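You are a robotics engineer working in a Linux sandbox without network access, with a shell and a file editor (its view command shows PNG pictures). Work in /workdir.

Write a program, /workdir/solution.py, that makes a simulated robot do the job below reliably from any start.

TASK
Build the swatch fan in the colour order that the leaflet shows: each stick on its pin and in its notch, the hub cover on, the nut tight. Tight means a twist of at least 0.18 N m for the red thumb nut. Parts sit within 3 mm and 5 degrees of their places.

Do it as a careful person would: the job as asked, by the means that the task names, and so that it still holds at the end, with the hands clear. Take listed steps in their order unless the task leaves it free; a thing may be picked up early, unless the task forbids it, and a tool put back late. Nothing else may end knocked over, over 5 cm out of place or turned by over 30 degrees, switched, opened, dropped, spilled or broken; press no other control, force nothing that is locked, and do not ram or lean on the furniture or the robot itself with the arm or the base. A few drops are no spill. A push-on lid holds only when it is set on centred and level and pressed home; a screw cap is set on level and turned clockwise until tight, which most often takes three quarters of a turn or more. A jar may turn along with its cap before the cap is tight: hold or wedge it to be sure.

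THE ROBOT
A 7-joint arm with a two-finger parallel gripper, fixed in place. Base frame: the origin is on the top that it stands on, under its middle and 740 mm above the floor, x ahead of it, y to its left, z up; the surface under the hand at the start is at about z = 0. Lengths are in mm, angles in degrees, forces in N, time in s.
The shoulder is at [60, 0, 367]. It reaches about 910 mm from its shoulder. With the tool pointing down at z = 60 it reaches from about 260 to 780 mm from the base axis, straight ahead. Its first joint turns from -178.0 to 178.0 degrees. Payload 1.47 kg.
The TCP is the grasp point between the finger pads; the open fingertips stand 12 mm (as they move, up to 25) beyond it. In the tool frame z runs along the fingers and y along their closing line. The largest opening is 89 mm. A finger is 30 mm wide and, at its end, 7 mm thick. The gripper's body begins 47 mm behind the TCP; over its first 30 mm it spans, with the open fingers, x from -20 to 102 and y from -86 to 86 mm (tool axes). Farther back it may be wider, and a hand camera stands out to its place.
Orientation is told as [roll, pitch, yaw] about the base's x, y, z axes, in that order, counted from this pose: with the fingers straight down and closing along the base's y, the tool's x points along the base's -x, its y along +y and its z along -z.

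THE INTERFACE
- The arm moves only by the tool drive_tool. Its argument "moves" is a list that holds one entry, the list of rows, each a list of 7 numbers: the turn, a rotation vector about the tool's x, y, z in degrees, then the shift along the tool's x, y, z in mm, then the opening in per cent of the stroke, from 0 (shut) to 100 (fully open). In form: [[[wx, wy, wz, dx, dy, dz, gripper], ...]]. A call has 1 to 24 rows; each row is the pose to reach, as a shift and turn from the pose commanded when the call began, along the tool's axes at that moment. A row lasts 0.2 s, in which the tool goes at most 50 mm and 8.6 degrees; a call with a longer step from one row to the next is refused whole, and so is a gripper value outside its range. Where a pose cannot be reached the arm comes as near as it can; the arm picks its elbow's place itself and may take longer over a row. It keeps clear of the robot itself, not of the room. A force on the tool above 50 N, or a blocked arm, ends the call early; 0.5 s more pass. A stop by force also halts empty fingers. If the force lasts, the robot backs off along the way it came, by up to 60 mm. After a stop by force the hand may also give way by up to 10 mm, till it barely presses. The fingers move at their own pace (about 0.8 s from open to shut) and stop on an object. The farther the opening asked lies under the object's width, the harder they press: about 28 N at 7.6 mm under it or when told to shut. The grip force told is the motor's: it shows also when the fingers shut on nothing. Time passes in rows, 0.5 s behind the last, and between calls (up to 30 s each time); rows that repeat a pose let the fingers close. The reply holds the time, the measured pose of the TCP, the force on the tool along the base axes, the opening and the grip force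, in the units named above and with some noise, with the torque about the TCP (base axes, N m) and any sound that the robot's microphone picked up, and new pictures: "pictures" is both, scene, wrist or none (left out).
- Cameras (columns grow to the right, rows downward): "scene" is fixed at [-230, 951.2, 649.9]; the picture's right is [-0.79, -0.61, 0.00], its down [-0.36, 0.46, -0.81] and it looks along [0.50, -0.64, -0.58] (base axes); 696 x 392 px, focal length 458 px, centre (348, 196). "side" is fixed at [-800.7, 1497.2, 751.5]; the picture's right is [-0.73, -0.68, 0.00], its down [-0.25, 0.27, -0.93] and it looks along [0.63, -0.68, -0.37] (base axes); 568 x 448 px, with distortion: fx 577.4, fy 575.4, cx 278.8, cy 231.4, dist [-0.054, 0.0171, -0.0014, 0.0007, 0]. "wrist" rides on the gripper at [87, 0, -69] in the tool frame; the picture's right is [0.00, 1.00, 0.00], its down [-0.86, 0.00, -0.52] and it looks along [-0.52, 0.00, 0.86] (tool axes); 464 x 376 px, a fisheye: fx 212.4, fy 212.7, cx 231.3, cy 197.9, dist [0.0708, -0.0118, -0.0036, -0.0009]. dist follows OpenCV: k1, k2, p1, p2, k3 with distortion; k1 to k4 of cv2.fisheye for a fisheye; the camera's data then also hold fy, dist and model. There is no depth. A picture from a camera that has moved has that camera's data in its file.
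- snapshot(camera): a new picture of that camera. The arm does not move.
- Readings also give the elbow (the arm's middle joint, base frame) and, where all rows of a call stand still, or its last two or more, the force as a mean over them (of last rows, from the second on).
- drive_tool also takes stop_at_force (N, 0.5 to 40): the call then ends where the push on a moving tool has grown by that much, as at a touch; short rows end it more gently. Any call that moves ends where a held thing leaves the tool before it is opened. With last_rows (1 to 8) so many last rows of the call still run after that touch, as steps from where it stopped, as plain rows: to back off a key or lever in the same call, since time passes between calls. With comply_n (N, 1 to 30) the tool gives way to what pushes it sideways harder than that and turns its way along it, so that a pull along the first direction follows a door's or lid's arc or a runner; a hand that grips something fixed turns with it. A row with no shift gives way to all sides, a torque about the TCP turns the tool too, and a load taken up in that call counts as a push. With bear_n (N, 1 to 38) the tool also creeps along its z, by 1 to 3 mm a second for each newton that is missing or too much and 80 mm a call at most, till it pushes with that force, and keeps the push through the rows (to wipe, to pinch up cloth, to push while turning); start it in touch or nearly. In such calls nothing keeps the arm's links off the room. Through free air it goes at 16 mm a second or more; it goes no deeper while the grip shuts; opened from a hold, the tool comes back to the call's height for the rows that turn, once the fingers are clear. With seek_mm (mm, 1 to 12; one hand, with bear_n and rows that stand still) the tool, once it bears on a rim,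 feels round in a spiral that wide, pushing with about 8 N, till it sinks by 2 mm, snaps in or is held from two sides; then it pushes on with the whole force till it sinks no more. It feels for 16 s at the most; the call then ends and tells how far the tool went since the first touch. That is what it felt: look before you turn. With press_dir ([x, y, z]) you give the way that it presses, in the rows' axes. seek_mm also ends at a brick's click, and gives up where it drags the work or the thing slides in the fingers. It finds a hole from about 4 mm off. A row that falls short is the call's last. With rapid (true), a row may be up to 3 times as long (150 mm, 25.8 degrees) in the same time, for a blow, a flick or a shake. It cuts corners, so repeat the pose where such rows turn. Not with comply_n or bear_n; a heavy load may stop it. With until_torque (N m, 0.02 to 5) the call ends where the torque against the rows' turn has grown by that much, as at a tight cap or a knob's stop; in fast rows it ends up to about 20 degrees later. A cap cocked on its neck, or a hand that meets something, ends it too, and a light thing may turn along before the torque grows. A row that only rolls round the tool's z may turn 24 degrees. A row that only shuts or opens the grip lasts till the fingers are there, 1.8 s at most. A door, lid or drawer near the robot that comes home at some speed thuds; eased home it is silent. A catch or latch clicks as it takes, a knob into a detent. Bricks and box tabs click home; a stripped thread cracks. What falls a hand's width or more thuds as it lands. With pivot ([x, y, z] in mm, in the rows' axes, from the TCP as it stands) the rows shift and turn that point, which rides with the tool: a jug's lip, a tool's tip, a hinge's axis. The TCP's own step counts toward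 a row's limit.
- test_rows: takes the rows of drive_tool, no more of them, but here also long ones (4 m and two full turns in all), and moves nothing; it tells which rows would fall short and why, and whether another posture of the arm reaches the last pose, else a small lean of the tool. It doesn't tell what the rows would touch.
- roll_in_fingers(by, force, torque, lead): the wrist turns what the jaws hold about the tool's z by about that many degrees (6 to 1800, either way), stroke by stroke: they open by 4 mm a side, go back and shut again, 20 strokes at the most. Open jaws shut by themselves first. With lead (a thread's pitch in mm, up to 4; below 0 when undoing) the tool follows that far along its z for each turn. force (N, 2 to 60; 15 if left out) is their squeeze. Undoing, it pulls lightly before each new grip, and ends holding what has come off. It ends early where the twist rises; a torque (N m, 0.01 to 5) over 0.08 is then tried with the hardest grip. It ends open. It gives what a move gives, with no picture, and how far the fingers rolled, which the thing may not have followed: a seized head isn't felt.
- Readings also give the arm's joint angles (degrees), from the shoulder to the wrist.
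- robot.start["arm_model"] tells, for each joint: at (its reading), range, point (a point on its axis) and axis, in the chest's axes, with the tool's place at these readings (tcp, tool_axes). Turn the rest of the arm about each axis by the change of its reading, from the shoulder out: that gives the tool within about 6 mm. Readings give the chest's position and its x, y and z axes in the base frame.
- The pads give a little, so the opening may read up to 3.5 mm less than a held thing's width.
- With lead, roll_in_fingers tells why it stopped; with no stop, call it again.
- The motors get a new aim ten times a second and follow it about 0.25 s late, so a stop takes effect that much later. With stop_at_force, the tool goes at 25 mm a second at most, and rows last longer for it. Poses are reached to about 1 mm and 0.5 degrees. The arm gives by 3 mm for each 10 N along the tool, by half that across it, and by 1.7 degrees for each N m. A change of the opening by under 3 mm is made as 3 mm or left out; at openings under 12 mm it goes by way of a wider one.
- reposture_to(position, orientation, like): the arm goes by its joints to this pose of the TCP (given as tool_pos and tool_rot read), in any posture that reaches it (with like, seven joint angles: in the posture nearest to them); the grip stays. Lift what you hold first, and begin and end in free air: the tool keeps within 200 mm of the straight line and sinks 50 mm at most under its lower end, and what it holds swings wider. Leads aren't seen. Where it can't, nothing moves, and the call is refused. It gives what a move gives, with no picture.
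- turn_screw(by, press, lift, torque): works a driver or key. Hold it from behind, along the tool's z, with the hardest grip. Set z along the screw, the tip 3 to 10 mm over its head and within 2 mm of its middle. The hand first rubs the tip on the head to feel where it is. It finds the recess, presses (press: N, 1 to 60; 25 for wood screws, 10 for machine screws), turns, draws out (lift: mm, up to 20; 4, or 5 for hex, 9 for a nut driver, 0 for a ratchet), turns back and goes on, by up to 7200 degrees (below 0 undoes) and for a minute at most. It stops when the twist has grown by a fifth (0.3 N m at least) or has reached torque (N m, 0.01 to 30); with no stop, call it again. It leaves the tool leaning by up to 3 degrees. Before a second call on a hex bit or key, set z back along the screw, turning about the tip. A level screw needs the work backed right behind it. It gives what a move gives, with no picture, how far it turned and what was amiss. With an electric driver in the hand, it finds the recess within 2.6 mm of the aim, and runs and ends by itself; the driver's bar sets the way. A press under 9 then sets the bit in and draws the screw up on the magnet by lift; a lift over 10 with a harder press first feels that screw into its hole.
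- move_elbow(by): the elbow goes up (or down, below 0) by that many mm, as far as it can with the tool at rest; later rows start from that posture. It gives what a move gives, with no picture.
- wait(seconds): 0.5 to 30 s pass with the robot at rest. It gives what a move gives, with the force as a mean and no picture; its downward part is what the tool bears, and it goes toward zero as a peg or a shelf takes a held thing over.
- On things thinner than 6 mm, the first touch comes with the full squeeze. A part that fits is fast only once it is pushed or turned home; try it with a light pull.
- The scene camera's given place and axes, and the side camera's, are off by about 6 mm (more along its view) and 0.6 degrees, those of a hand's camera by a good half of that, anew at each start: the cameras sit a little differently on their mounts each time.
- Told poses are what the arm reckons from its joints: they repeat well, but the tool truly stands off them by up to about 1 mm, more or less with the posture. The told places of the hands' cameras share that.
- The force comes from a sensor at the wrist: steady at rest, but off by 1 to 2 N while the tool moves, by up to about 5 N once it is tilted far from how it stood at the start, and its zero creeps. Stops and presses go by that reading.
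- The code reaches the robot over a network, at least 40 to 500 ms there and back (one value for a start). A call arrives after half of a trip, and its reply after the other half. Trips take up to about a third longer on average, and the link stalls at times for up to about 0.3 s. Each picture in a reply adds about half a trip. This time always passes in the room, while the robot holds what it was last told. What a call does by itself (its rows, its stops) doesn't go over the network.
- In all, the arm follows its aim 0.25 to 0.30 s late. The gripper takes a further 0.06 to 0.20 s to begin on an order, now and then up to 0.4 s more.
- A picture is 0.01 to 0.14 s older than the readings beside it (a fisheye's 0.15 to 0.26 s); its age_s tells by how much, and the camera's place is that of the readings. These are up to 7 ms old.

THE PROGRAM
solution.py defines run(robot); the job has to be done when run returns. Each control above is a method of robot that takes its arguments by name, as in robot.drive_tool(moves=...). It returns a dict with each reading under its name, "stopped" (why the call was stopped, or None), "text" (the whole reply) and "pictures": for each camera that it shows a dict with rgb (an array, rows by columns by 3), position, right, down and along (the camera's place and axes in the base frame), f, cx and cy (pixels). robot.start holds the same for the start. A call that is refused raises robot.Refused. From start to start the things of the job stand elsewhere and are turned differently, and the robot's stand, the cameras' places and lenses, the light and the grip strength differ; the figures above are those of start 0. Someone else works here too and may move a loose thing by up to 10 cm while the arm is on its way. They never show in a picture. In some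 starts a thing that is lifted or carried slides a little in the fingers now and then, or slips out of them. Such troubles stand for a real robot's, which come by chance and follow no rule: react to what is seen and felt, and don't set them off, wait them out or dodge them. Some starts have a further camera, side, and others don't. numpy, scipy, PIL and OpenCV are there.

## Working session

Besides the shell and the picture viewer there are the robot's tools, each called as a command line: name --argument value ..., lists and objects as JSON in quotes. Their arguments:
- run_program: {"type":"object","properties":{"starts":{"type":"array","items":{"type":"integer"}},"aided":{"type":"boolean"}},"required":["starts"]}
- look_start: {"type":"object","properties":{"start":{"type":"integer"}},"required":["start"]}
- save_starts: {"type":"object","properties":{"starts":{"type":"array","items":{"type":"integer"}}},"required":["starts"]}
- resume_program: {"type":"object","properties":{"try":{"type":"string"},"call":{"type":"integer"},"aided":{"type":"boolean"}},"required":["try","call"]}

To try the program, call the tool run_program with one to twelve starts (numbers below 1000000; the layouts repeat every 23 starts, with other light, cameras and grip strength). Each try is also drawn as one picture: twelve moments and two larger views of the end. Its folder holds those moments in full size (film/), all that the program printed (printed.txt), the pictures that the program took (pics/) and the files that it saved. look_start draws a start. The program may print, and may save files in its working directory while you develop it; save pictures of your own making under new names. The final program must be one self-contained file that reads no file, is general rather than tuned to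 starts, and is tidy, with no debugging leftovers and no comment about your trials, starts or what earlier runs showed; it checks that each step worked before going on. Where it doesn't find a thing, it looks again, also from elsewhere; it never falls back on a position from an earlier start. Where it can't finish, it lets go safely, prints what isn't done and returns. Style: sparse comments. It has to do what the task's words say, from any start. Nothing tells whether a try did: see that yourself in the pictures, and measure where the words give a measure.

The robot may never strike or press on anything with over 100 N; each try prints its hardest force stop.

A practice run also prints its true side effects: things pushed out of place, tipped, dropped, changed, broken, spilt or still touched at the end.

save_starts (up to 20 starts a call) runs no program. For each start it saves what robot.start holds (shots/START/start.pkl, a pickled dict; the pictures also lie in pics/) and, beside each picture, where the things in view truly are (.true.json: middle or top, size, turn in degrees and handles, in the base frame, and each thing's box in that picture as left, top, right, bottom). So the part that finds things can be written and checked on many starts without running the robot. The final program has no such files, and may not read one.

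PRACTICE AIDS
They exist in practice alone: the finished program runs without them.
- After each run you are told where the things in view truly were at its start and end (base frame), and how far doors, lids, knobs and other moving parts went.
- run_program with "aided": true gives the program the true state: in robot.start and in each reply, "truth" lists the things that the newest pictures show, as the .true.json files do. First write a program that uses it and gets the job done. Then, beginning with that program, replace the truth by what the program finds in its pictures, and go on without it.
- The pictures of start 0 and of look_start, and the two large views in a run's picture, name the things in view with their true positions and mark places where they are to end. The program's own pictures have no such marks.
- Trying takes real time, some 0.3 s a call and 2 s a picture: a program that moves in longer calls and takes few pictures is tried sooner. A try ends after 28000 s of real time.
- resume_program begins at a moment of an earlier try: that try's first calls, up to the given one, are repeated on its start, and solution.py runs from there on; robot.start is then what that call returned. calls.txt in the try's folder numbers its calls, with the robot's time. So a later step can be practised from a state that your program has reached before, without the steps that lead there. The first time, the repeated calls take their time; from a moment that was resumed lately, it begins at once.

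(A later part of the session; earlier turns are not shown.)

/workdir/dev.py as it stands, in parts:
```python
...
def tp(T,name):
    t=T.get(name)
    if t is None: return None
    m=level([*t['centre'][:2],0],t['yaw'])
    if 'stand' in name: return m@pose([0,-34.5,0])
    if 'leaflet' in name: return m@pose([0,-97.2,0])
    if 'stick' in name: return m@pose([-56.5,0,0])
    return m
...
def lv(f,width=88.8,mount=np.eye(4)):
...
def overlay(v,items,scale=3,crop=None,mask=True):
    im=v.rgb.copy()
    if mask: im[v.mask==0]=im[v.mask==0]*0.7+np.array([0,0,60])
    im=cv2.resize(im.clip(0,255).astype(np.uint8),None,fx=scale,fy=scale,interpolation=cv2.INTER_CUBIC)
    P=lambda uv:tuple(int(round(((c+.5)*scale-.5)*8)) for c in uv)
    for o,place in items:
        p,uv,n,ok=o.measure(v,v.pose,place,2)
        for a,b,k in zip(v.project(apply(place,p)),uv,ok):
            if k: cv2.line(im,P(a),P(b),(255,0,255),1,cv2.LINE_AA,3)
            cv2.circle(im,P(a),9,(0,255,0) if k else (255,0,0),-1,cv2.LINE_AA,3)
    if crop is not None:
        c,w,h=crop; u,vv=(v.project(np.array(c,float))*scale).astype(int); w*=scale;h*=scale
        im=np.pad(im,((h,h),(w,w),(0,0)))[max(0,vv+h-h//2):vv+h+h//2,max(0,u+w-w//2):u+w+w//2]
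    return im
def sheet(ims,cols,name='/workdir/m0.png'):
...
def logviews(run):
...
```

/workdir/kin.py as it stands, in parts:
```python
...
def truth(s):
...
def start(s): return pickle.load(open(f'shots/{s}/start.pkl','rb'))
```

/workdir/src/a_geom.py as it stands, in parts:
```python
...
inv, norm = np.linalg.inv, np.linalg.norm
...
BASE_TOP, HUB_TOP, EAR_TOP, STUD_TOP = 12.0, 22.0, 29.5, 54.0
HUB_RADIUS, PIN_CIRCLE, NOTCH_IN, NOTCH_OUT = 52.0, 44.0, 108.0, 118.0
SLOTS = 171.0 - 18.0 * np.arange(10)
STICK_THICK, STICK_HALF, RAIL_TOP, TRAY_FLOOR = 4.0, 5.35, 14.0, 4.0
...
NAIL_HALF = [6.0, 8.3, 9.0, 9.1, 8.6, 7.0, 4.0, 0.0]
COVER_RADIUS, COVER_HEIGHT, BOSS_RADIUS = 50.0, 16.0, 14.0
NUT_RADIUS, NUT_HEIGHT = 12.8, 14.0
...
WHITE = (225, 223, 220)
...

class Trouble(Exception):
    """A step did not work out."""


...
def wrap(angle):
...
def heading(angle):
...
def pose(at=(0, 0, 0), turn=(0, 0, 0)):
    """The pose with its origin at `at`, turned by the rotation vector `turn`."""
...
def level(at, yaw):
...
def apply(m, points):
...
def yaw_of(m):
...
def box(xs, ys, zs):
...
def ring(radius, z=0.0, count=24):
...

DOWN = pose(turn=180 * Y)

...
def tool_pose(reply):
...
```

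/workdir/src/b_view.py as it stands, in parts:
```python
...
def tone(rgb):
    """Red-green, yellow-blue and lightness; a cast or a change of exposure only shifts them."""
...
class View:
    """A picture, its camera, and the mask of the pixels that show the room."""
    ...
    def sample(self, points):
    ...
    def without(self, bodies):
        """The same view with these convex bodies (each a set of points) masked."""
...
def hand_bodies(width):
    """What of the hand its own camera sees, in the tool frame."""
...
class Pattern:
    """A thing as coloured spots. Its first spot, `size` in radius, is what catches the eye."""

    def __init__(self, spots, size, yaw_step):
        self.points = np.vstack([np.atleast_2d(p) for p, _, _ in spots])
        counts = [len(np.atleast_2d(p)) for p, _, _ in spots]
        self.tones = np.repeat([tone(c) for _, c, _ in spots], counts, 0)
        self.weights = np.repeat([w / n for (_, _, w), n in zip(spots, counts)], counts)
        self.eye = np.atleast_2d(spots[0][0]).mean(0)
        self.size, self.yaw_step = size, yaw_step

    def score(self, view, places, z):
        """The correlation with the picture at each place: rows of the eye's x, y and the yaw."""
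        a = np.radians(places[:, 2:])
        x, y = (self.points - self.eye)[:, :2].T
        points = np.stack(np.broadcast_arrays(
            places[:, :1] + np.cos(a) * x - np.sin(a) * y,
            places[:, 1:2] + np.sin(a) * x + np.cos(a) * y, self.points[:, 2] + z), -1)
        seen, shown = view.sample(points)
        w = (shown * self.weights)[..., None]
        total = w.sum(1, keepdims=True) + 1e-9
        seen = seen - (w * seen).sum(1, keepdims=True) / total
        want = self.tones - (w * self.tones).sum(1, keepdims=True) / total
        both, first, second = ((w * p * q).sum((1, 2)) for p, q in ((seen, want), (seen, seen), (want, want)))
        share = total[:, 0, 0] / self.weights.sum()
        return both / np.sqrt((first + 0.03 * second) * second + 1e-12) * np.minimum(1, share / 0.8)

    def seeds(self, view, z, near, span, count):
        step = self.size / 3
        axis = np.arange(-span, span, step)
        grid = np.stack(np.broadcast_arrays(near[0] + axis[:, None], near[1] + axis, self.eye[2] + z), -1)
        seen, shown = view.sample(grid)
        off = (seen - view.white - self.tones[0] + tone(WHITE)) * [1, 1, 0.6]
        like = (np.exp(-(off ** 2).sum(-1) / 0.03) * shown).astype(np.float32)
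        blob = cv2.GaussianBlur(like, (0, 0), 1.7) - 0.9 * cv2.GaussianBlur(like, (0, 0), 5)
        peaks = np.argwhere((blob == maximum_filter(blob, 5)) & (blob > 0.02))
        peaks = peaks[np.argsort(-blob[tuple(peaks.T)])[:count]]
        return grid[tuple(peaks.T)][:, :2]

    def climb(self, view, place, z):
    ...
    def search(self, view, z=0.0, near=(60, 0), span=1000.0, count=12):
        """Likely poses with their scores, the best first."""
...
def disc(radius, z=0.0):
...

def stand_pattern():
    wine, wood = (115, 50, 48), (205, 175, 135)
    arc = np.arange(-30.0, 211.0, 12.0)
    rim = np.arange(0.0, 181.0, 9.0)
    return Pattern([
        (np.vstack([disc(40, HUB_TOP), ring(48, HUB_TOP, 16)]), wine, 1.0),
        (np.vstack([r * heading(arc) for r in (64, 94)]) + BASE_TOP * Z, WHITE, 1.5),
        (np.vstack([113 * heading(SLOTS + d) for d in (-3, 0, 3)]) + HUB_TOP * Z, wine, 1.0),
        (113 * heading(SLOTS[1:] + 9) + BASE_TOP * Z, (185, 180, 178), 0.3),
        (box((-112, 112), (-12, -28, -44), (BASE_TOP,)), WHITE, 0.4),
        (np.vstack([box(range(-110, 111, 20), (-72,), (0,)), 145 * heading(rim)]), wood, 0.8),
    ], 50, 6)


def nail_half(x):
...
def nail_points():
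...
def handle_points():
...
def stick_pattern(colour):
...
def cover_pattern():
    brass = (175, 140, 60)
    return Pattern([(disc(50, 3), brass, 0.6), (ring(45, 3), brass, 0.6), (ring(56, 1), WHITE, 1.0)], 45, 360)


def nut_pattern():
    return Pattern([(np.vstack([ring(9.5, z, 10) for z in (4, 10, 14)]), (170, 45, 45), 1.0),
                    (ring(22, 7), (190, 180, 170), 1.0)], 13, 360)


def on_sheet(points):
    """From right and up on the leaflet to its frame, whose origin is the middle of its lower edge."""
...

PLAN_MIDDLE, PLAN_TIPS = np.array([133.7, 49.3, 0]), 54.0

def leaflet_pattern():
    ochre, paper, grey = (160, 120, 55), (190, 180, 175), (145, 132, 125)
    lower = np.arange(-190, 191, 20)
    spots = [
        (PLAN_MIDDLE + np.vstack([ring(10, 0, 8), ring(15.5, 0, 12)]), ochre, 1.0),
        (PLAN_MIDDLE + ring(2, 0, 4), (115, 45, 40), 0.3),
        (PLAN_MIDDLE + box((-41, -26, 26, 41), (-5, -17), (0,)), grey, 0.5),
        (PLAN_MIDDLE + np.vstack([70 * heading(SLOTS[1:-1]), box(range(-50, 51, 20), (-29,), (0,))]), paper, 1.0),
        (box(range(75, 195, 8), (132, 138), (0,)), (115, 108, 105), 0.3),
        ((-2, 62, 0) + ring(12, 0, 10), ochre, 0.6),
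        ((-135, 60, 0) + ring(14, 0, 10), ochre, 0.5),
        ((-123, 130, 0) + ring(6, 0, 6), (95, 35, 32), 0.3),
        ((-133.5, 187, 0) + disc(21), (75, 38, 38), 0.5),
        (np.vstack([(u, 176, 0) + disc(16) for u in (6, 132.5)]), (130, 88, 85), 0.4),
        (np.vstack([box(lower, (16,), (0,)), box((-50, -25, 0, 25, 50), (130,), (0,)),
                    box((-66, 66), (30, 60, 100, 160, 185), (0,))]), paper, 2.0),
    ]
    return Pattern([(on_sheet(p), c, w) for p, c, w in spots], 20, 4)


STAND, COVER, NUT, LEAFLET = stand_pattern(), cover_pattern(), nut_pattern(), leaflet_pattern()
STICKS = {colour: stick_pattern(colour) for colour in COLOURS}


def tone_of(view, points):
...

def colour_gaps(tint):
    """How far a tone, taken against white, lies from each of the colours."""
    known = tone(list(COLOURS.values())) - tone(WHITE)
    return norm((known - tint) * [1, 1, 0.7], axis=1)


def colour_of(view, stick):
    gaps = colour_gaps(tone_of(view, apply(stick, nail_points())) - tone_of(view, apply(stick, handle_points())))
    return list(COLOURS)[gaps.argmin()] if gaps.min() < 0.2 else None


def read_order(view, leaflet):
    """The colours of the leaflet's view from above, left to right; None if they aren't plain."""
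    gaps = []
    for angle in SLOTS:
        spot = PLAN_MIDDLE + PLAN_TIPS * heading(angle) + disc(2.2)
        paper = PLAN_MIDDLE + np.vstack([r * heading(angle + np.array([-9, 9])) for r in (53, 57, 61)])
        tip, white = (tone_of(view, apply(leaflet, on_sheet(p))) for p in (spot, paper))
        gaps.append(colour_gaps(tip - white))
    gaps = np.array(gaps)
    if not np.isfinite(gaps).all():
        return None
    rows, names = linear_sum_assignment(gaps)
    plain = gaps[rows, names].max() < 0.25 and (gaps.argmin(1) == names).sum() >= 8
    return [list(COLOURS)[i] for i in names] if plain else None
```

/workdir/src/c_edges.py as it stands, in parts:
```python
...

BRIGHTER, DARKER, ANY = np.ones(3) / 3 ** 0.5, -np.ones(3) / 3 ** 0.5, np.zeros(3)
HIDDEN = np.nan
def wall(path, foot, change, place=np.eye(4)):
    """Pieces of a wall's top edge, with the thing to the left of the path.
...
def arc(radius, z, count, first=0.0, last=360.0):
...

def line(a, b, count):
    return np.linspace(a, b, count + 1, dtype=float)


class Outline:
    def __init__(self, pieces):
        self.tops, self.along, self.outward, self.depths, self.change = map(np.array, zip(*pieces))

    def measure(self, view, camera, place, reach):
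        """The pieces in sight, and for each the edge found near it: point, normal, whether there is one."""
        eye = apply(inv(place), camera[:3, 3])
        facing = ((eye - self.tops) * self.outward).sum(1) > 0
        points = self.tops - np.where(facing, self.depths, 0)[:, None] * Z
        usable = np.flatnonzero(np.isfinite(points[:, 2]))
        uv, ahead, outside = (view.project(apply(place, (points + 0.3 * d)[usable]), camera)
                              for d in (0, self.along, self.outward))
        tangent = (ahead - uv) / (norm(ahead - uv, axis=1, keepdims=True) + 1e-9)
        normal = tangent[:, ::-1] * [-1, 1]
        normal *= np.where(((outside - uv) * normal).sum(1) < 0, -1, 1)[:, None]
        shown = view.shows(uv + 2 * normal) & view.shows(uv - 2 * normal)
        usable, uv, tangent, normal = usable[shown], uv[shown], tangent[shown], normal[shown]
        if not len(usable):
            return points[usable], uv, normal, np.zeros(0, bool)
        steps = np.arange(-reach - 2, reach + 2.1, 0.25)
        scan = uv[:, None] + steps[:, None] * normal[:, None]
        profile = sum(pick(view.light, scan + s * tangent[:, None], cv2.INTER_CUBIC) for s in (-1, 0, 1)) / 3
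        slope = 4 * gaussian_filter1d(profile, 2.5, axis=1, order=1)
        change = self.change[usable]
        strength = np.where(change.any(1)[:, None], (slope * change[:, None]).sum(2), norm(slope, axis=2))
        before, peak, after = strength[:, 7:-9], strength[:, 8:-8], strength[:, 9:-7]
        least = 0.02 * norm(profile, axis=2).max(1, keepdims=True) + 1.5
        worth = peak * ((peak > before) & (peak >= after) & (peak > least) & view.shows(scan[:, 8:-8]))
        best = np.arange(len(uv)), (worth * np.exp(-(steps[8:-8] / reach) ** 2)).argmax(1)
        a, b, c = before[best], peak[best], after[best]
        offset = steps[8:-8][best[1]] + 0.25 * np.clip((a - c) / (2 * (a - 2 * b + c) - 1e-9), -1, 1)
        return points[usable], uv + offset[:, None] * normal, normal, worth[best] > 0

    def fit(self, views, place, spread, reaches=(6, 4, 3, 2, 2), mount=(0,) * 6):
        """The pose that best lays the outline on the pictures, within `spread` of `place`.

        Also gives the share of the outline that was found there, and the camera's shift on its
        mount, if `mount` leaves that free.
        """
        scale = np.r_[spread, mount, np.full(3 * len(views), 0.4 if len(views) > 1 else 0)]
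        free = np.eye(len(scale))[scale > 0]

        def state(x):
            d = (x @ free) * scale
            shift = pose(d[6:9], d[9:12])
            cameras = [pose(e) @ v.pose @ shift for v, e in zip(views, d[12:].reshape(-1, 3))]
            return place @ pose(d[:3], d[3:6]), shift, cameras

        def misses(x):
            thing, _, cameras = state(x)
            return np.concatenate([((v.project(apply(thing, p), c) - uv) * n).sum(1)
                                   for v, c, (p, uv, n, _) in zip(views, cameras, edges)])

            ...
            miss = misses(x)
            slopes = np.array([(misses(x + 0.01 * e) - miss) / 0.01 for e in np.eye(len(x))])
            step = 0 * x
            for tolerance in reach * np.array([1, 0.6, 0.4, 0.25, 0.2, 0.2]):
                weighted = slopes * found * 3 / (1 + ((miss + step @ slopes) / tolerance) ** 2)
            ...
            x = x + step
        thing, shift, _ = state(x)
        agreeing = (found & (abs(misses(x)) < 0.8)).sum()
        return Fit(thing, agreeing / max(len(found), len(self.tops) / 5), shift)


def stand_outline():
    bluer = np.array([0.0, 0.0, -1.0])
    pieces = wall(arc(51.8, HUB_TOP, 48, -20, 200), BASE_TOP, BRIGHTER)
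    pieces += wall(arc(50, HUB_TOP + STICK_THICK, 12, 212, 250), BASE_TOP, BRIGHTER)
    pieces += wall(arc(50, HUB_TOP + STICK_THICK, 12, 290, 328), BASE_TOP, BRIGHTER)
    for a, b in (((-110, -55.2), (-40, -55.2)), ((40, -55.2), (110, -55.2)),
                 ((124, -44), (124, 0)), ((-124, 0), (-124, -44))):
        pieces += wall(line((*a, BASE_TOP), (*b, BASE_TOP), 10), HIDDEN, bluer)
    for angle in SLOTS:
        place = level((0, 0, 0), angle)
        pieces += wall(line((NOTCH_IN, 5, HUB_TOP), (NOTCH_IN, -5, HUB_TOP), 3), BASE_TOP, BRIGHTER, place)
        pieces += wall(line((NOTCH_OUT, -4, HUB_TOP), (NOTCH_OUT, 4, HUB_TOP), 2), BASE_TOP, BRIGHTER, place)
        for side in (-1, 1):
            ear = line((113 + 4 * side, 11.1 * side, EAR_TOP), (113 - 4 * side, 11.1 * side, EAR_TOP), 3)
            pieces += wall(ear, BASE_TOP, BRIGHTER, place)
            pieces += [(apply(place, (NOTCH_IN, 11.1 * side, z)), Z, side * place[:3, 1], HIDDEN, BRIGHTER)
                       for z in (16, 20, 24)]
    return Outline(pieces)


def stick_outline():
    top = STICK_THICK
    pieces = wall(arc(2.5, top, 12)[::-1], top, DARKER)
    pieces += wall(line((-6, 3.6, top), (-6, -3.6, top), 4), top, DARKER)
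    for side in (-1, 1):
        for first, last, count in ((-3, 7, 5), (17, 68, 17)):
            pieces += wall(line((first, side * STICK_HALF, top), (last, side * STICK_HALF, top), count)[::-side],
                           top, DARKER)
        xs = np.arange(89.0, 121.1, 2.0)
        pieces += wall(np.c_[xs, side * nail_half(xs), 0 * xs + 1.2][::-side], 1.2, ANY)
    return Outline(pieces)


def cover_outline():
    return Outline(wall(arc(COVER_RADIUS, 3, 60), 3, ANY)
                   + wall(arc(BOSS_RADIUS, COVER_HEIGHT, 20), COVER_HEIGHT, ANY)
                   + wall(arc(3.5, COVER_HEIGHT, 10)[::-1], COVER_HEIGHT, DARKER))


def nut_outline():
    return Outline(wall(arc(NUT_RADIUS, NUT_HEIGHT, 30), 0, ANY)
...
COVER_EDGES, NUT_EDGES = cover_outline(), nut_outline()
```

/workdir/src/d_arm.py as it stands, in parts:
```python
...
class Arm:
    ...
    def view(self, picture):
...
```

```bash
cd /workdir; python - <<'E'
p='/workdir/src/a_geom.py'; s=open(p).read()
old=s[s.index('WHITE = '):s.index('class Trouble')]
new='''WHITE, WOOD, GREY = (225, 223, 220), (205, 175, 135), (180, 178, 178)
COLOURS = {
    "red": (193, 46, 52), "orange": (225, 133, 58), "yellow": (220, 198, 57),
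    "green": (84, 169, 81), "teal": (43, 183, 190), "blue": (67, 93, 189),
    "purple": (128, 66, 170), "pink": (232, 146, 186), "brown": (119, 77, 58),
    "black": (50, 50, 49),
}


'''
s=s.replace(old,new)
s=s.replace("COVER_RADIUS, COVER_HEIGHT","TRAY_LONG, TRAY_WIDE, TRAY_RIM = 130.0, 100.0, 17.0\nCOVER_RADIUS, COVER_HEIGHT",1)
s=s.replace('''DOWN = pose(''','''def line(a, b, count):
    return np.linspace(a, b, count + 1, dtype=float)


def frame(long, wide, z, count):
    corners = [(long, wide, z), (-long, wide, z), (-long, -wide, z), (long, -wide, z)]
    return np.vstack([line(corners[i - 1], corners[i], count)[1:] for i in range(4)])


DOWN = pose(''')
open(p,'w').write(s)

p='/workdir/src/b_view.py'; s=open(p).read()
s=s.replace('''    """A thing as coloured spots. Its first spot, `size` in radius, is what catches the eye."""
''','''    """A thing as coloured spots: (points, colour, weight) each.

    The first, `size` in radius, is what catches the eye against the colour of the second.
    """
''')
s=s.replace('''        self.size, self.yaw_step = size, yaw_step
''','''        self.ground, self.contrast = tone(spots[1][1]) - tone(WHITE), tone(spots[0][1]) - tone(spots[1][1])
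        self.size, self.yaw_step = size, yaw_step
''')
old=s[s.index("        off = (seen - view.white"):s.index("        blob = cv2")]
new='''        tint, contrast = (seen - view.white - self.ground) * [1, 1, 0.4], self.contrast * [1, 1, 0.4]
        share = np.clip(tint @ contrast / (contrast @ contrast), 0, 1.2)
        off = ((tint - share[..., None] * contrast) ** 2).sum(-1)
        like = (np.minimum(share, 1) * np.exp(-off / (0.15 * contrast @ contrast + 0.003)) * shown).astype(np.float32)
'''
s=s.replace(old,new)
s=s.replace('''def stand_pattern():
    wine, wood = (115, 50, 48), (205, 175, 135)
''','''WINE, BRASS = (115, 50, 48), (175, 140, 60)


def stand_pattern(hub):
''')
s=s.replace("ring(48, HUB_TOP, 16)]), wine, 1.0)","ring(48, HUB_TOP, 16)]), hub, 1.0)").replace("HUB_TOP * Z, wine, 1.0)","HUB_TOP * Z, WINE, 1.0)").replace("145 * heading(rim)]), wood, 0.8)","145 * heading(rim)]), WOOD, 0.8)")
s=s.replace('''    brass = (175, 140, 60)
    return Pattern([(disc(50, 3), brass, 0.6), (ring(45, 3), brass, 0.6), (ring(56, 1), WHITE, 1.0)], 45, 360)
''','''    return Pattern([(np.vstack([disc(50, 3), ring(46, 3)]), BRASS, 1.2), (ring(55, 1), WHITE, 1.0)], 45, 360)


def tray_pattern():
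    rows = range(-68, 69, 34)
    return Pattern([
        (np.vstack([frame(r, r - 30, TRAY_RIM * r / 130, 7) for r in (112, 126)]), GREY, 1.0),
        (np.vstack([frame(r, r - 30, 8, 7) for r in (138, 148)]), WOOD, 1.0),
        (box((82, 92), rows, (18,)), (115, 105, 105), 0.25),
        (box((10, 30, 50), rows, (18,)), WHITE, 0.25),
    ], 70, 6)
''')
s=s.replace('''        (PLAN_MIDDLE + ring(2, 0, 4), (115, 45, 40), 0.3),
        (PLAN_MIDDLE + box((-41, -26, 26, 41), (-5, -17), (0,)), grey, 0.5),
''','''        (PLAN_MIDDLE + box((-41, -26, 26, 41), (-5, -17), (0,)), grey, 0.5),
        (PLAN_MIDDLE + ring(2, 0, 4), (115, 45, 40), 0.3),
''')
s=s.replace('''STAND, COVER, NUT, LEAFLET = stand_pattern(), cover_pattern(), nut_pattern(), leaflet_pattern()
STICKS = {colour: stick_pattern(colour) for colour in COLOURS}
''','''STAND, COVERED_STAND, TRAY, LEAFLET = stand_pattern(WINE), stand_pattern(BRASS), tray_pattern(), leaflet_pattern()
''')
old=s[s.index("def colour_gaps"):]
new='''def colour_gaps(tint):
    """How far a tone, taken against white, lies from each of the colours, however vivid the camera is."""
    known = tone(list(COLOURS.values())) - tone(WHITE)
    return np.min([norm((known * [gain, gain, 1] - tint) * [1, 1, 0.7], axis=1)
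                   for gain in (0.6, 0.7, 0.85, 1.0, 1.15, 1.3)], 0)


def colour_of(view, stick):
    gaps = colour_gaps(tone_of(view, apply(stick, nail_points())) - tone_of(view, apply(stick, handle_points())))
    return list(COLOURS)[gaps.argmin()] if gaps.min() < 0.12 else None


def read_order(view, leaflet):
    """The colours of the leaflet's view from above, left to right; None if they aren't plain."""
    gaps = []
    for angle in SLOTS:
        around = PLAN_MIDDLE + apply(level((0, 0, 0), angle), box(range(52, 60), range(-7, 8), (0,)))
        seen, shown = view.sample(apply(leaflet, on_sheet(around)))
        if shown.mean() < 0.9:
            return None
        seen = seen[np.argsort(seen[:, 2])]
        gaps.append(colour_gaps(np.median(seen[:25], 0) - np.median(seen[-25:], 0) + PRINT_SHADE * Z))
    gaps = np.array(gaps)
    rows, names = linear_sum_assignment(gaps)
    plain = gaps[rows, names].max() < 0.13 and (gaps.argmin(1) == names).sum() >= 8
    return [list(COLOURS)[i] for i in names] if plain else None
'''
s=s.replace(old,new)
s=s.replace("PLAN_MIDDLE, PLAN_TIPS = np.array([133.7, 49.3, 0]), 54.0","PLAN_MIDDLE, PRINT_SHADE = np.array([133.7, 49.3, 0]), 0.05")
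open(p,'w').write(s)

p='/workdir/src/c_edges.py'; s=open(p).read()
s=s.replace('''def line(a, b, count):
    return np.linspace(a, b, count + 1, dtype=float)


''','')
s=s.replace('''class Outline:
    def __init__(self, pieces):
        self.tops, self.along, self.outward, self.depths, self.change = map(np.array, zip(*pieces))
''','''class Outline:
    """A thing's edges, as groups of short pieces."""

    def __init__(self, *groups):
        self.tops, self.along, self.outward, self.depths, self.change = map(np.array, zip(*sum(groups, [])))
        self.groups = np.repeat(np.arange(len(groups)), [len(group) for group in groups])
''')
s=s.replace('''"""The pieces in sight, and for each the edge found near it: point, normal, whether there is one."""''','''"""For each piece in sight: its point, the edge near it (pixel, normal), whether there is one, its group."""''')
s=s.replace("return points[usable], uv, normal, np.zeros(0, bool)","return points[usable], uv, normal, np.zeros(0, bool), usable")
s=s.replace("normal, worth[best] > 0\n","normal, worth[best] > 0, self.groups[usable]\n")
s=s.replace('''        strength = np.where(change.any(1)[:, None], (slope * change[:, None]).sum(2), norm(slope, axis=2))
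''','''        strength = np.where(change.any(1)[:, None], (slope * change[:, None]).sum(2), 0.6 * norm(slope, axis=2))
''')
s=s.replace("def fit(self, views, place, spread, reaches=(6, 4, 3, 2, 2), mount=(0,) * 6):","def fit(self, views, place, spread, pivot=0 * Z, reaches=(7, 4, 3, 2, 2), mount=(0,) * 6):")
s=s.replace("return place @ pose(d[:3], d[3:6]), shift, cameras","return place @ pose(pivot + d[:3], d[3:6]) @ pose(-pivot), shift, cameras")
s=s.replace("for v, c, (p, uv, n, _) in zip","for v, c, (p, uv, n, _, _) in zip")
s=s.replace('''        agreeing = (found & (abs(misses(x)) < 0.8)).sum()
        return Fit(thing, agreeing / max(len(found), len(self.tops) / 5), shift)
''','''        agree, groups = found & (abs(misses(x)) < 0.8), np.concatenate([e[4] for e in edges])
        shares = [agree[groups == g].mean() for g in np.flatnonzero(np.bincount(groups) >= 6)]
        return Fit(thing, sum(shares) / max(len(shares), 2), shift)
''')
old=s[s.index("def stand_outline"):]
new='''def stand_outline():
    hub = wall(arc(51.8, HUB_TOP, 48, -20, 200), BASE_TOP, BRIGHTER)
    for first in (212, 290):
        hub += wall(arc(50, HUB_TOP + STICK_THICK, 12, first, first + 38), BASE_TOP, BRIGHTER)
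    base, notches = [], []
    for a, b in (((-110, -55.2), (-40, -55.2)), ((40, -55.2), (110, -55.2)),
                 ((124, -44), (124, 0)), ((-124, 0), (-124, -44))):
        base += wall(line((*a, BASE_TOP), (*b, BASE_TOP), 10), HIDDEN, LESS_BLUE)
    for angle in SLOTS:
        place = level((0, 0, 0), angle)
        notches += wall(line((NOTCH_IN, 5, HUB_TOP), (NOTCH_IN, -5, HUB_TOP), 3), BASE_TOP, BRIGHTER, place)
        notches += wall(line((NOTCH_OUT, -4, HUB_TOP), (NOTCH_OUT, 4, HUB_TOP), 2), BASE_TOP, BRIGHTER, place)
        for side in (-1, 1):
            ear = line((113 + 4 * side, 11.1 * side, EAR_TOP), (113 - 4 * side, 11.1 * side, EAR_TOP), 3)
            notches += wall(ear, BASE_TOP, BRIGHTER, place)
            notches += [(apply(place, (NOTCH_IN, 11.1 * side, z)), Z, side * place[:3, 1], HIDDEN, BRIGHTER)
                        for z in (16, 20, 24)]
    return Outline(hub, base, notches)


def stick_outline():
    top = STICK_THICK
    eye = wall(arc(2.5, top, 12)[::-1], top, DARKER) + wall(line((-6, 3.6, top), (-6, -3.6, top), 4), top, DARKER)
    sides, nail = [], []
    for side in (-1, 1):
        for first, last, half, count in ((-3, 7, 5.3, 5), (17, 68, 5.45, 17)):
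            sides += wall(line((first, side * 5.3, top), (last, side * half, top), count)[::-side], top, DARKER)
        xs = np.arange(89.0, 121.1, 2.0)
        nail += wall(np.c_[xs, side * (nail_half(xs) + 0.15), 0 * xs + 1.2][::-side], 1.2, ANY)
    return Outline(eye, sides, nail)


def cover_outline():
    return Outline(wall(arc(COVER_RADIUS, 3, 60), 3, ANY), wall(arc(3.5, COVER_HEIGHT, 10)[::-1], COVER_HEIGHT, DARKER))


def nut_outline():
    return Outline(wall(arc(NUT_RADIUS, NUT_HEIGHT, 30), 0, ANY), wall(arc(3, NUT_HEIGHT, 10)[::-1], NUT_HEIGHT, DARKER))


Fit = collections.namedtuple("Fit", "place share shift")
STAND_EDGES = stand_outline()
'''
s=s.replace(old,new)
s=s.replace("BRIGHTER, DARKER, ANY = np.ones(3) / 3 ** 0.5, -np.ones(3) / 3 ** 0.5, np.zeros(3)","BRIGHTER, DARKER, LESS_BLUE, ANY = np.ones(3) / 3 ** 0.5, -np.ones(3) / 3 ** 0.5, -Z, np.zeros(3)")
open(p,'w').write(s)
p='/workdir/dev.py'; s=open(p).read()
s=s.replace("p,uv,n,ok=o.measure","p,uv,n,ok,_=o.measure")
s+='''
STICKS={c:stick_pattern(c) for c in COLOURS}; COVER=cover_pattern(); NUT=nut_pattern()
STICK_EDGES=stick_outline(); COVER_EDGES=cover_outline(); NUT_EDGES=nut_outline()
def mk(st,k):
    v=View(st['pictures'][k])
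    if k=='wrist': v=v.without([apply(tool_pose(st),b) for b in hand_bodies(st['width'])])
    return v
'''
s=s.replace("    if 'stick' in name: return m@pose([-56.5,0,0])","    if 'stick' in name: return m@pose([-57,0,0])\n    if 'tray' in name: return m@pose(turn=90*Z)")
open(p,'w').write(s)
E
cat > t_coarse.py <<'E'
from dev import *
t0=time.time()
for s in list(range(27))+[46,47,48,49,50]:
    st=start(s); T={}
    for r in (s%23,s%23+23,s%23+46): T.update(truth(r))
    out=[]; V={k:mk(st,k) for k in st['pictures']}
    for names,pat,z in ((['swatch stand'],STAND,0),(['swatch fan leaflet'],LEAFLET,0),(['white swatch tray','grey swatch tray'],TRAY,0)):
        o=names[0].split()[-1][:4]+':'
        for k in ('scene','side','wrist'):
            f=pat.search(V[k],z) if k in V else []; ts=[tp(T,n) for n in names]
            good=lambda p,t: t is not None and norm((p-t)[:2,3])<60 and abs(wrap(yaw_of(p)-yaw_of(t)))<15
            o+=' '+','.join('%2d'%max([0]+[s*100 for s,p in f if good(p,t)]) if t is not None else ' ?' for t in ts)
            o+='/%2d'%max([0]+[s*100 for s,p in f if not any(t is not None and norm((p-t)[:2,3])<60 for t in ts)])
        out.append(o)
    print('%2d'%s,*out)
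print(time.time()-t0)
E
python t_coarse.py; cat > t3.py <<'E'
from dev import *
V=logviews('009'); T={}
for v in V[:8]: T.update(v.truth)
for name,pat,z in [('swatch stand',STAND,0),('swatch fan leaflet',LEAFLET,0),('white swatch tray',TRAY,0),('grey swatch tray',TRAY,0),('hub cover',COVER,4),('red thumb nut',NUT,4)]+[(c+' swatch stick',STICKS[c],14) for c in COLOURS]:
    t=tp(T,name); o='%7s'%name[:7]
    for v in V[:9]+[V[17]]:
        f=pat.search(v,z); g=[(s,p) for s,p in f if norm((p-t)[:2,3])<15]; b=[s for s,p in f if norm((p-t)[:2,3])>=15]
        o+=' | %2d/%2d'%(g[0][0]*100 if g else 0,b[0]*100 if b else 0)+(' %3s'%str(colour_of(v,g[0][1]))[:3] if g and 'stick' in name else ' %3.0f'%norm((g[0][1]-t)[:2,3]) if g else '    ')
    print(o)
t=tp(T,'swatch fan leaflet'); t0=tp(truth(0),'swatch fan leaflet')
for v,t in [(v,t) for v in V[:2]+V[6:8]]+[(lv(f'runs/004_start0/pics/{n}_wrist'),t0) for n in ('001','002','003','005','006','007','009')]:
    s,p=LEAFLET.search(v,0,apply(t,LEAFLET.eye),80)[0]; print('%.2f'%s,read_order(v,p))
E
python t3.py
```

```text
 0 stan: 88/38 74/45  0/50 leaf: 91/47 89/64 93/57 tray:  0, 0/43  0, 0/37  0,50/48
 1 stan: 88/35 78/41  0/44 leaf: 89/59 88/59 93/65 tray:  0, 0/37  0, 0/39  0,45/51
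 2 stan: 93/36 76/39 90/38 leaf: 92/53 92/57 89/57 tray: 47, 0/48 32, 0/46 49, 0/43
 3 stan: 90/39 72/36 86/46 leaf: 88/51 88/57 89/73 tray:  0, 0/41  0, 0/39 49, 0/32
 4 stan: 87/39 75/36  0/33 leaf: 89/59 92/60  0/51 tray:  0, 0/41  0, 0/48  0, 0/36
 5 stan: 85/36 71/40 73/45 leaf:  ?/89  ?/86  ?/89 tray:  ?, 0/41  ?, 0/39  ?, 0/46
 6 stan: 83/36 76/47 85/42 leaf: 54/64 89/62 91/66 tray:  0, 0/45  0, 0/42 58, 0/46
 7 stan: 73/44 77/44 88/42 leaf: 81/42 89/57 93/67 tray:  ?, 0/52  ?, 0/44  ?,44/48
 8 stan: 88/38 73/39  0/36 leaf:  ?/90  ?/86  ?/55 tray:  0, ?/46  0, ?/43  0, ?/49
 9 stan: 85/35 76/41 92/42 leaf:  ?/89  ?/92  ?/87 tray:  ?, 0/42  ?, 0/51  ?,51/45
10 stan: 85/32 77/38  0/32 leaf:  ?/88  ?/84  ?/52 tray: 35, ?/41  0, ?/44  0, ?/43
11 stan: 86/33 72/33 80/40 leaf: 88/57 91/64 91/65 tray:  ?, 0/44  ?, 0/41  ?, 0/51
12 stan: 89/38 71/40 64/33 leaf:  ?/90  ?/90  ?/57 tray:  ?, ?/41  ?, ?/47  ?, ?/49
13 stan: 71/35 66/45 92/36 leaf: 63/55 86/54  0/61 tray: 38, ?/41  0, ?/42  0, ?/44
14 stan: 90/32 75/37  0/39 leaf: 88/59 88/61 92/70 tray:  ?, 0/54  ?, 0/42  ?, 0/58
15 stan: 91/37 82/43 94/42 leaf: 90/59 90/54 84/71 tray:  ?, 0/48  ?, 0/46  ?, 0/60
16 stan: 88/38 69/50 89/40 leaf: 57/59 85/65 80/60 tray:  0, 0/48  0, 0/42 48,56/50
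17 stan: 77/37 80/38 89/49 leaf: 89/64 89/55 92/59 tray: 35, 0/44  0, 0/44 56, 0/44
18 stan: 90/42 75/47  0/62 leaf: 85/52 89/62 89/56 tray:  ?, 0/44  ?, 0/54  ?, 0/52
19 stan: 85/39 72/45 89/48 leaf: 90/51 88/59 90/68 tray:  ?, 0/50  ?, 0/54  ?, 0/52
20 stan: 86/39 75/35 91/40 leaf: 86/55 89/62  0/74 tray:  0, 0/43  0, 0/56  0, 0/50
21 stan: 90/33 67/37 91/53 leaf: 79/64 90/58 88/69 tray: 37, 0/45 39, 0/47 54,55/48
22 stan: 86/37 76/38  0/33 leaf:  ?/91  ?/91  ?/64 tray:  ?, ?/53  ?, ?/37  ?, ?/45
23 stan: 92/34 84/46 76/38 leaf:  0/55 89/55  0/53 tray:  0,57/44  0, 0/41 50, 0/42
24 stan: 90/35 74/36 61/40 leaf: 89/60 87/61  0/59 tray: 34, 0/46  0, 0/37  0, 0/52
25 stan: 91/42 77/39 82/38 leaf: 93/57 91/55 87/59 tray:  0, 0/48  0, 0/45  0, 0/47
26 stan: 85/42 77/37 81/37 leaf: 88/51 88/54 89/56 tray: 36, 0/45  0, 0/37 53, 0/38
46 stan: 89/37 78/37 76/45 leaf: 88/55 74/58 62/57 tray:  0, 0/35  0, 0/40 53, 0/44
47 stan: 85/40 73/39 86/47 leaf:  0/56 85/65  0/61 tray: 53, 0/45  0, 0/39  0, 0/48
48 stan: 87/43 74/39 92/45 leaf: 94/62 91/55 91/68 tray:  0,58/47  0, 0/43  0, 0/50
49 stan: 90/36 74/41 85/28 leaf:  0/49 86/67  0/63 tray:  0,60/58  0, 0/37  0, 0/49
50 stan: 85/37 66/43 63/65 leaf: 88/60 88/66 90/58 tray: 41, 0/49 38, 0/37  0, 0/43
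63.54600763320923
swatch  | 86/40   7 | 93/35   6 | 91/32   6 | 82/29   4 | 89/26   2 | 81/30   4 |  0/38     |  0/50     |  0/38     |  0/22    
swatch  | 75/62   5 | 84/70   3 |  0/58     |  0/46     |  0/44     |  0/46     | 92/73   0 | 92/68   1 |  0/41     |  0/53    
white s | 48/52   8 |  0/39     |  0/44     |  0/44     |  0/38     |  0/40     |  0/45     |  0/53     |  0/48     |  0/43    
grey sw |  0/52     |  0/39     |  0/44     |  0/44     |  0/38     |  0/40     |  0/45     |  0/53     |  0/48     |  0/43    
hub cov | 91/38   5 |  0/33     | 92/30   7 |  0/32     |  0/31     | 90/28   3 |  0/38     |  0/44     |  0/32     |  0/27    
red thu | 94/77   8 | 92/59   4 | 96/72   5 |  0/65     | 85/58   2 | 91/62   9 |  0/67     |  0/66     |  0/81     | 58/64   2
red swa |  0/80     |  0/82     | 80/79 red | 81/66 red |  0/78     |  0/76     |  0/78     |  0/72     | 93/85 red |  0/73    
orange  | 74/65 ora | 72/66 ora |  0/64     |  0/64     |  0/61     |  0/65     | 85/83 Non | 93/82 ora |  0/68     | 92/80 ora
yellow  | 83/67 yel |  0/66     | 83/71 yel | 78/70 yel |  0/50     |  0/49     |  0/67     |  0/59     | 91/80 yel |  0/76    
green s | 82/70 gre | 74/73 gre |  0/49     |  0/46     |  0/53     | 72/65 gre | 92/83 gre | 93/85 gre |  0/55     | 93/83 gre
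teal sw |  0/68     |  0/59     |  0/58     |  0/59     |  0/59     |  0/63     | 84/84 Non | 87/83 tea |  0/ 0     | 83/76 tea
blue sw |  0/64     |  0/60     | 80/74 blu |  0/79     |  0/47     |  0/51     |  0/53     |  0/61     | 92/84 blu |  0/55    
purple  | 75/69 pur |  0/72     |  0/63     |  0/59     |  0/43     |  0/58     | 84/84 Non | 92/83 pur |  0/61     | 88/79 pur
pink sw | 83/66 pin |  0/53     | 83/69 pin | 71/69 pin |  0/62     |  0/60     |  0/67     |  0/57     | 77/63 pin |  0/78    
brown s |  0/78     | 74/73 bro |  0/63     |  0/77     |  0/78     |  0/78     | 86/79 bro | 93/80 bro |  0/62     | 92/81 bro
black s |  0/79     |  0/69     | 80/77 bla | 81/77 bla |  0/68     |  0/78     |  0/84     |  0/84     | 93/83 bla |  0/61    
0.75 None
0.84 None
0.92 ['red', 'orange', 'yellow', 'green', 'teal', 'blue', 'purple', 'pink', 'brown', 'black']
0.93 None
0.93 ['red', 'orange', 'yellow', 'green', 'teal', 'blue', 'purple', 'pink', 'brown', 'black']
0.87 ['red', 'orange', 'yellow', 'green', 'teal', 'blue', 'purple', 'pink', 'brown', 'black']
0.92 ['red', 'orange', 'yellow', 'green', 'teal', 'blue', 'purple', 'pink', 'brown', 'black']
0.75 None
0.65 None
0.93 ['red', 'orange', 'yellow', 'green', 'teal', 'blue', 'purple', 'pink', 'brown', 'black']
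0.94 ['red', 'orange', 'yellow', 'green', 'teal', 'blue', 'purple', 'pink', 'brown', 'black']
```

```bash
cd /workdir; python - <<'E'
p='/workdir/src/b_view.py'; s=open(p).read()
s=s.replace("def __init__(self, spots, size, yaw_step):","def __init__(self, spots, size, yaw_step, lightness=1.0):\n        self.heed = np.array([1, 1, lightness])")
s=s.replace("        seen = seen - (w * seen).sum(1, keepdims=True) / total\n        want = self.tones - (w * self.tones).sum(1, keepdims=True) / total\n",
"        seen, want = ((t - (w * t).sum(1, keepdims=True) / total) * self.heed for t in (seen, self.tones))\n")
s=s.replace("tint, contrast = (seen - view.white - self.ground) * [1, 1, 0.4], self.contrast * [1, 1, 0.4]","tint, contrast = (t * self.heed * [1, 1, 0.4] for t in (seen - view.white - self.ground, self.contrast))")
old=s[s.index("def tray_pattern"):s.index("def nut_pattern")]
new='''def tray_pattern():
    inside = [frame(TRAY_LONG - d, TRAY_WIDE - d, z, 8) for d, z in ((3, TRAY_RIM), (14, TRAY_FLOOR))]
    outside = [frame(TRAY_LONG + d, TRAY_WIDE + d, z, 8) for d, z in ((6, 10), (16, 0))]
    return Pattern([(np.vstack(inside + [box((-55, -25, 0, 25, 55), (-60, -20, 20, 60), (10,))]), GREY, 1.0),
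                    (np.vstack(outside), WOOD, 1.0)], 70, 6, lightness=0.05)


'''
s=s.replace(old,new)
open(p,'w').write(s)
E
sed -i 's/abs(wrap(yaw_of(p)-yaw_of(t)))<15/abs(wrap((yaw_of(p)-yaw_of(t))*2))<30/; s/(\[.swatch stand.\],STAND,0),(\[.swatch fan leaflet.\],LEAFLET,0),(\[.white swatch tray.,.grey swatch tray.\],TRAY,0))/((["white swatch tray","grey swatch tray"],TRAY,0),))[0]/' t_coarse.py
python - <<'E'
p='/workdir/t_coarse.py'; s=open(p).read()
i=s.index('    for names,pat,z in'); j=s.index('\n',i)
s=s[:i]+"    for names,pat,z in [(['white swatch tray','grey swatch tray'],TRAY,0)]:"+s[j:]
s=s.replace("    out=[];","    for c,n in (('black','white'),('orange','grey')):\n        if c+' swatch stick' in T: m=tp(T,c+' swatch stick')@pose([13,0,0]); T[n+' swatch tray']=dict(centre=m[:3,3],yaw=yaw_of(m)-90)\n    out=[];")
open(p,'w').write(s)
E
python t_coarse.py; python t3.py | sed -n 3,4p
```

```text
 0 tray:  0,50/41  0, 0/41  0,77/36
 1 tray:  0,49/30  0,46/34  0,72/52
 2 tray:  0, 0/45  0, 0/50  0, 0/51
 3 tray:  0,65/46  0,47/31 50, 0/37
 4 tray:  0, 0/47  0, 0/40  0, 0/48
 5 tray:  0, 0/50  0,55/41  0,61/47
 6 tray: 78,81/43 38,53/38 50,57/31
 7 tray:  0,79/42  0,49/50 41,70/32
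 8 tray:  0,52/49  0,51/38  0,48/37
 9 tray: 72, 0/42 51,52/46 72,81/ 0
10 tray:  0,63/40  0, 0/49  0,47/51
11 tray:  0, 0/48  0, 0/36 55,90/ 0
12 tray:  0,61/45  0, 0/50  0, 0/53
13 tray:  0,61/53  0,50/44  0, 0/36
14 tray: 69,71/42  0, 0/37 47, 0/37
15 tray:  0,64/45  0,55/56 53, 0/40
16 tray:  0,69/38  0, 0/33 65, 0/46
17 tray: 75,61/ 0  0, 0/52  0, 0/36
18 tray:  0,74/54  0,46/36  0,66/43
19 tray: 47, 0/41  0, 0/43 53, 0/35
20 tray:  0,56/40  0, 0/37  0, 0/59
21 tray:  0,52/39  0,42/46 63, 0/ 0
22 tray:  0,74/46 33, 0/34  0, 0/51
23 tray:  0,94/48 52, 0/49  0, 0/44
24 tray:  0,50/46  0,43/33  0,47/35
25 tray:  0,43/39  0, 0/43  0, 0/49
26 tray:  0, 0/45  0, 0/31 52,72/49
46 tray:  0,54/45 50,45/40 64, 0/45
47 tray: 84,47/46  0, 0/32  0, 0/48
48 tray:  0, 0/46  0, 0/38  0,76/37
49 tray:  0,70/37  0,37/28  0, 0/46
50 tray:  0, 0/44  0, 0/35  0, 0/47
22.2569522857666
white s | 58/41   7 |  0/62     |  0/51     |  0/39     |  0/35     |  0/48     |  0/41     |  0/48     | 53/45   3 |  0/52    
grey sw |  0/58     |  0/62     |  0/51     |  0/39     |  0/35     |  0/48     |  0/41     |  0/48     |  0/53     | 50/52   9
```

```bash
cd /workdir; cat > t7.py <<'E'
from dev import *
V=logviews('009'); T={}
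for v in V[:8]: T.update(v.truth)
ims=[]
items=[(v,T) for v in V[:3]]+[(mk(start(s),'scene'),truth(s)) for s in (0,2,4)]
for v,T in items:
    o=[]
    for n in ('white','grey'):
        t=tp(T,n+' swatch tray'); s,p=TRAY.climb(v,np.r_[t[:2,3],yaw_of(t)],0); o+=[round(s,2),norm(p[:2]-t[:2,3]).round(1)]
        sd=TRAY.seeds(v,0,(60,0),1000,12); o.append(norm(sd-t[:2,3],axis=1).min().round())
        seen,sh=v.sample(apply(t,TRAY.points)); o+=[np.median(seen[:84][sh[:84]],0),np.median(seen[84:][sh[84:]],0)]
    print(*o,v.white)
    g=np.stack(np.meshgrid(np.arange(-200,800,2.),np.arange(900,-300,-2.),[10]),-1)[:,:,0]
    seen,sh=v.sample(g); c=(seen[...,0]+seen[...,1]); ims.append(np.repeat((np.clip(128+(0.1-c)*800,0,255)*sh).astype(np.uint8)[...,None],3,2))
sheet(ims,3)
E
python t7.py
```

```text
0.59 6.7 21.0 [0.01 0.01 1.61] [0.05 0.06 1.56] 0.56 14.5 150.0 [ 0.01 -0.    1.56] [0.04 0.04 1.54] [0.01 0.   1.62]
0.41 4.4 193.0 [0.01 0.01 1.6 ] [0.05 0.05 1.57] 0.72 4.7 54.0 [ 0.01 -0.    1.55] [0.05 0.05 1.54] [0.01 0.   1.62]
0.52 6.3 44.0 [0.01 0.01 1.63] [0.05 0.05 1.58] 0.37 22.2 78.0 [ 0.01 -0.    1.56] [0.05 0.06 1.53] [0.01 0.   1.63]Traceback (most recent call last):
  File "/workdir/t7.py", line 9, in <module>
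    t=tp(T,n+' swatch tray'); s,p=TRAY.climb(v,np.r_[t[:2,3],yaw_of(t)],0); o+=[round(s,2),norm(p[:2]-t[:2,3]).round(1)]
                                                     ~^^^^^^
TypeError: 'NoneType' object is not subscriptable
```

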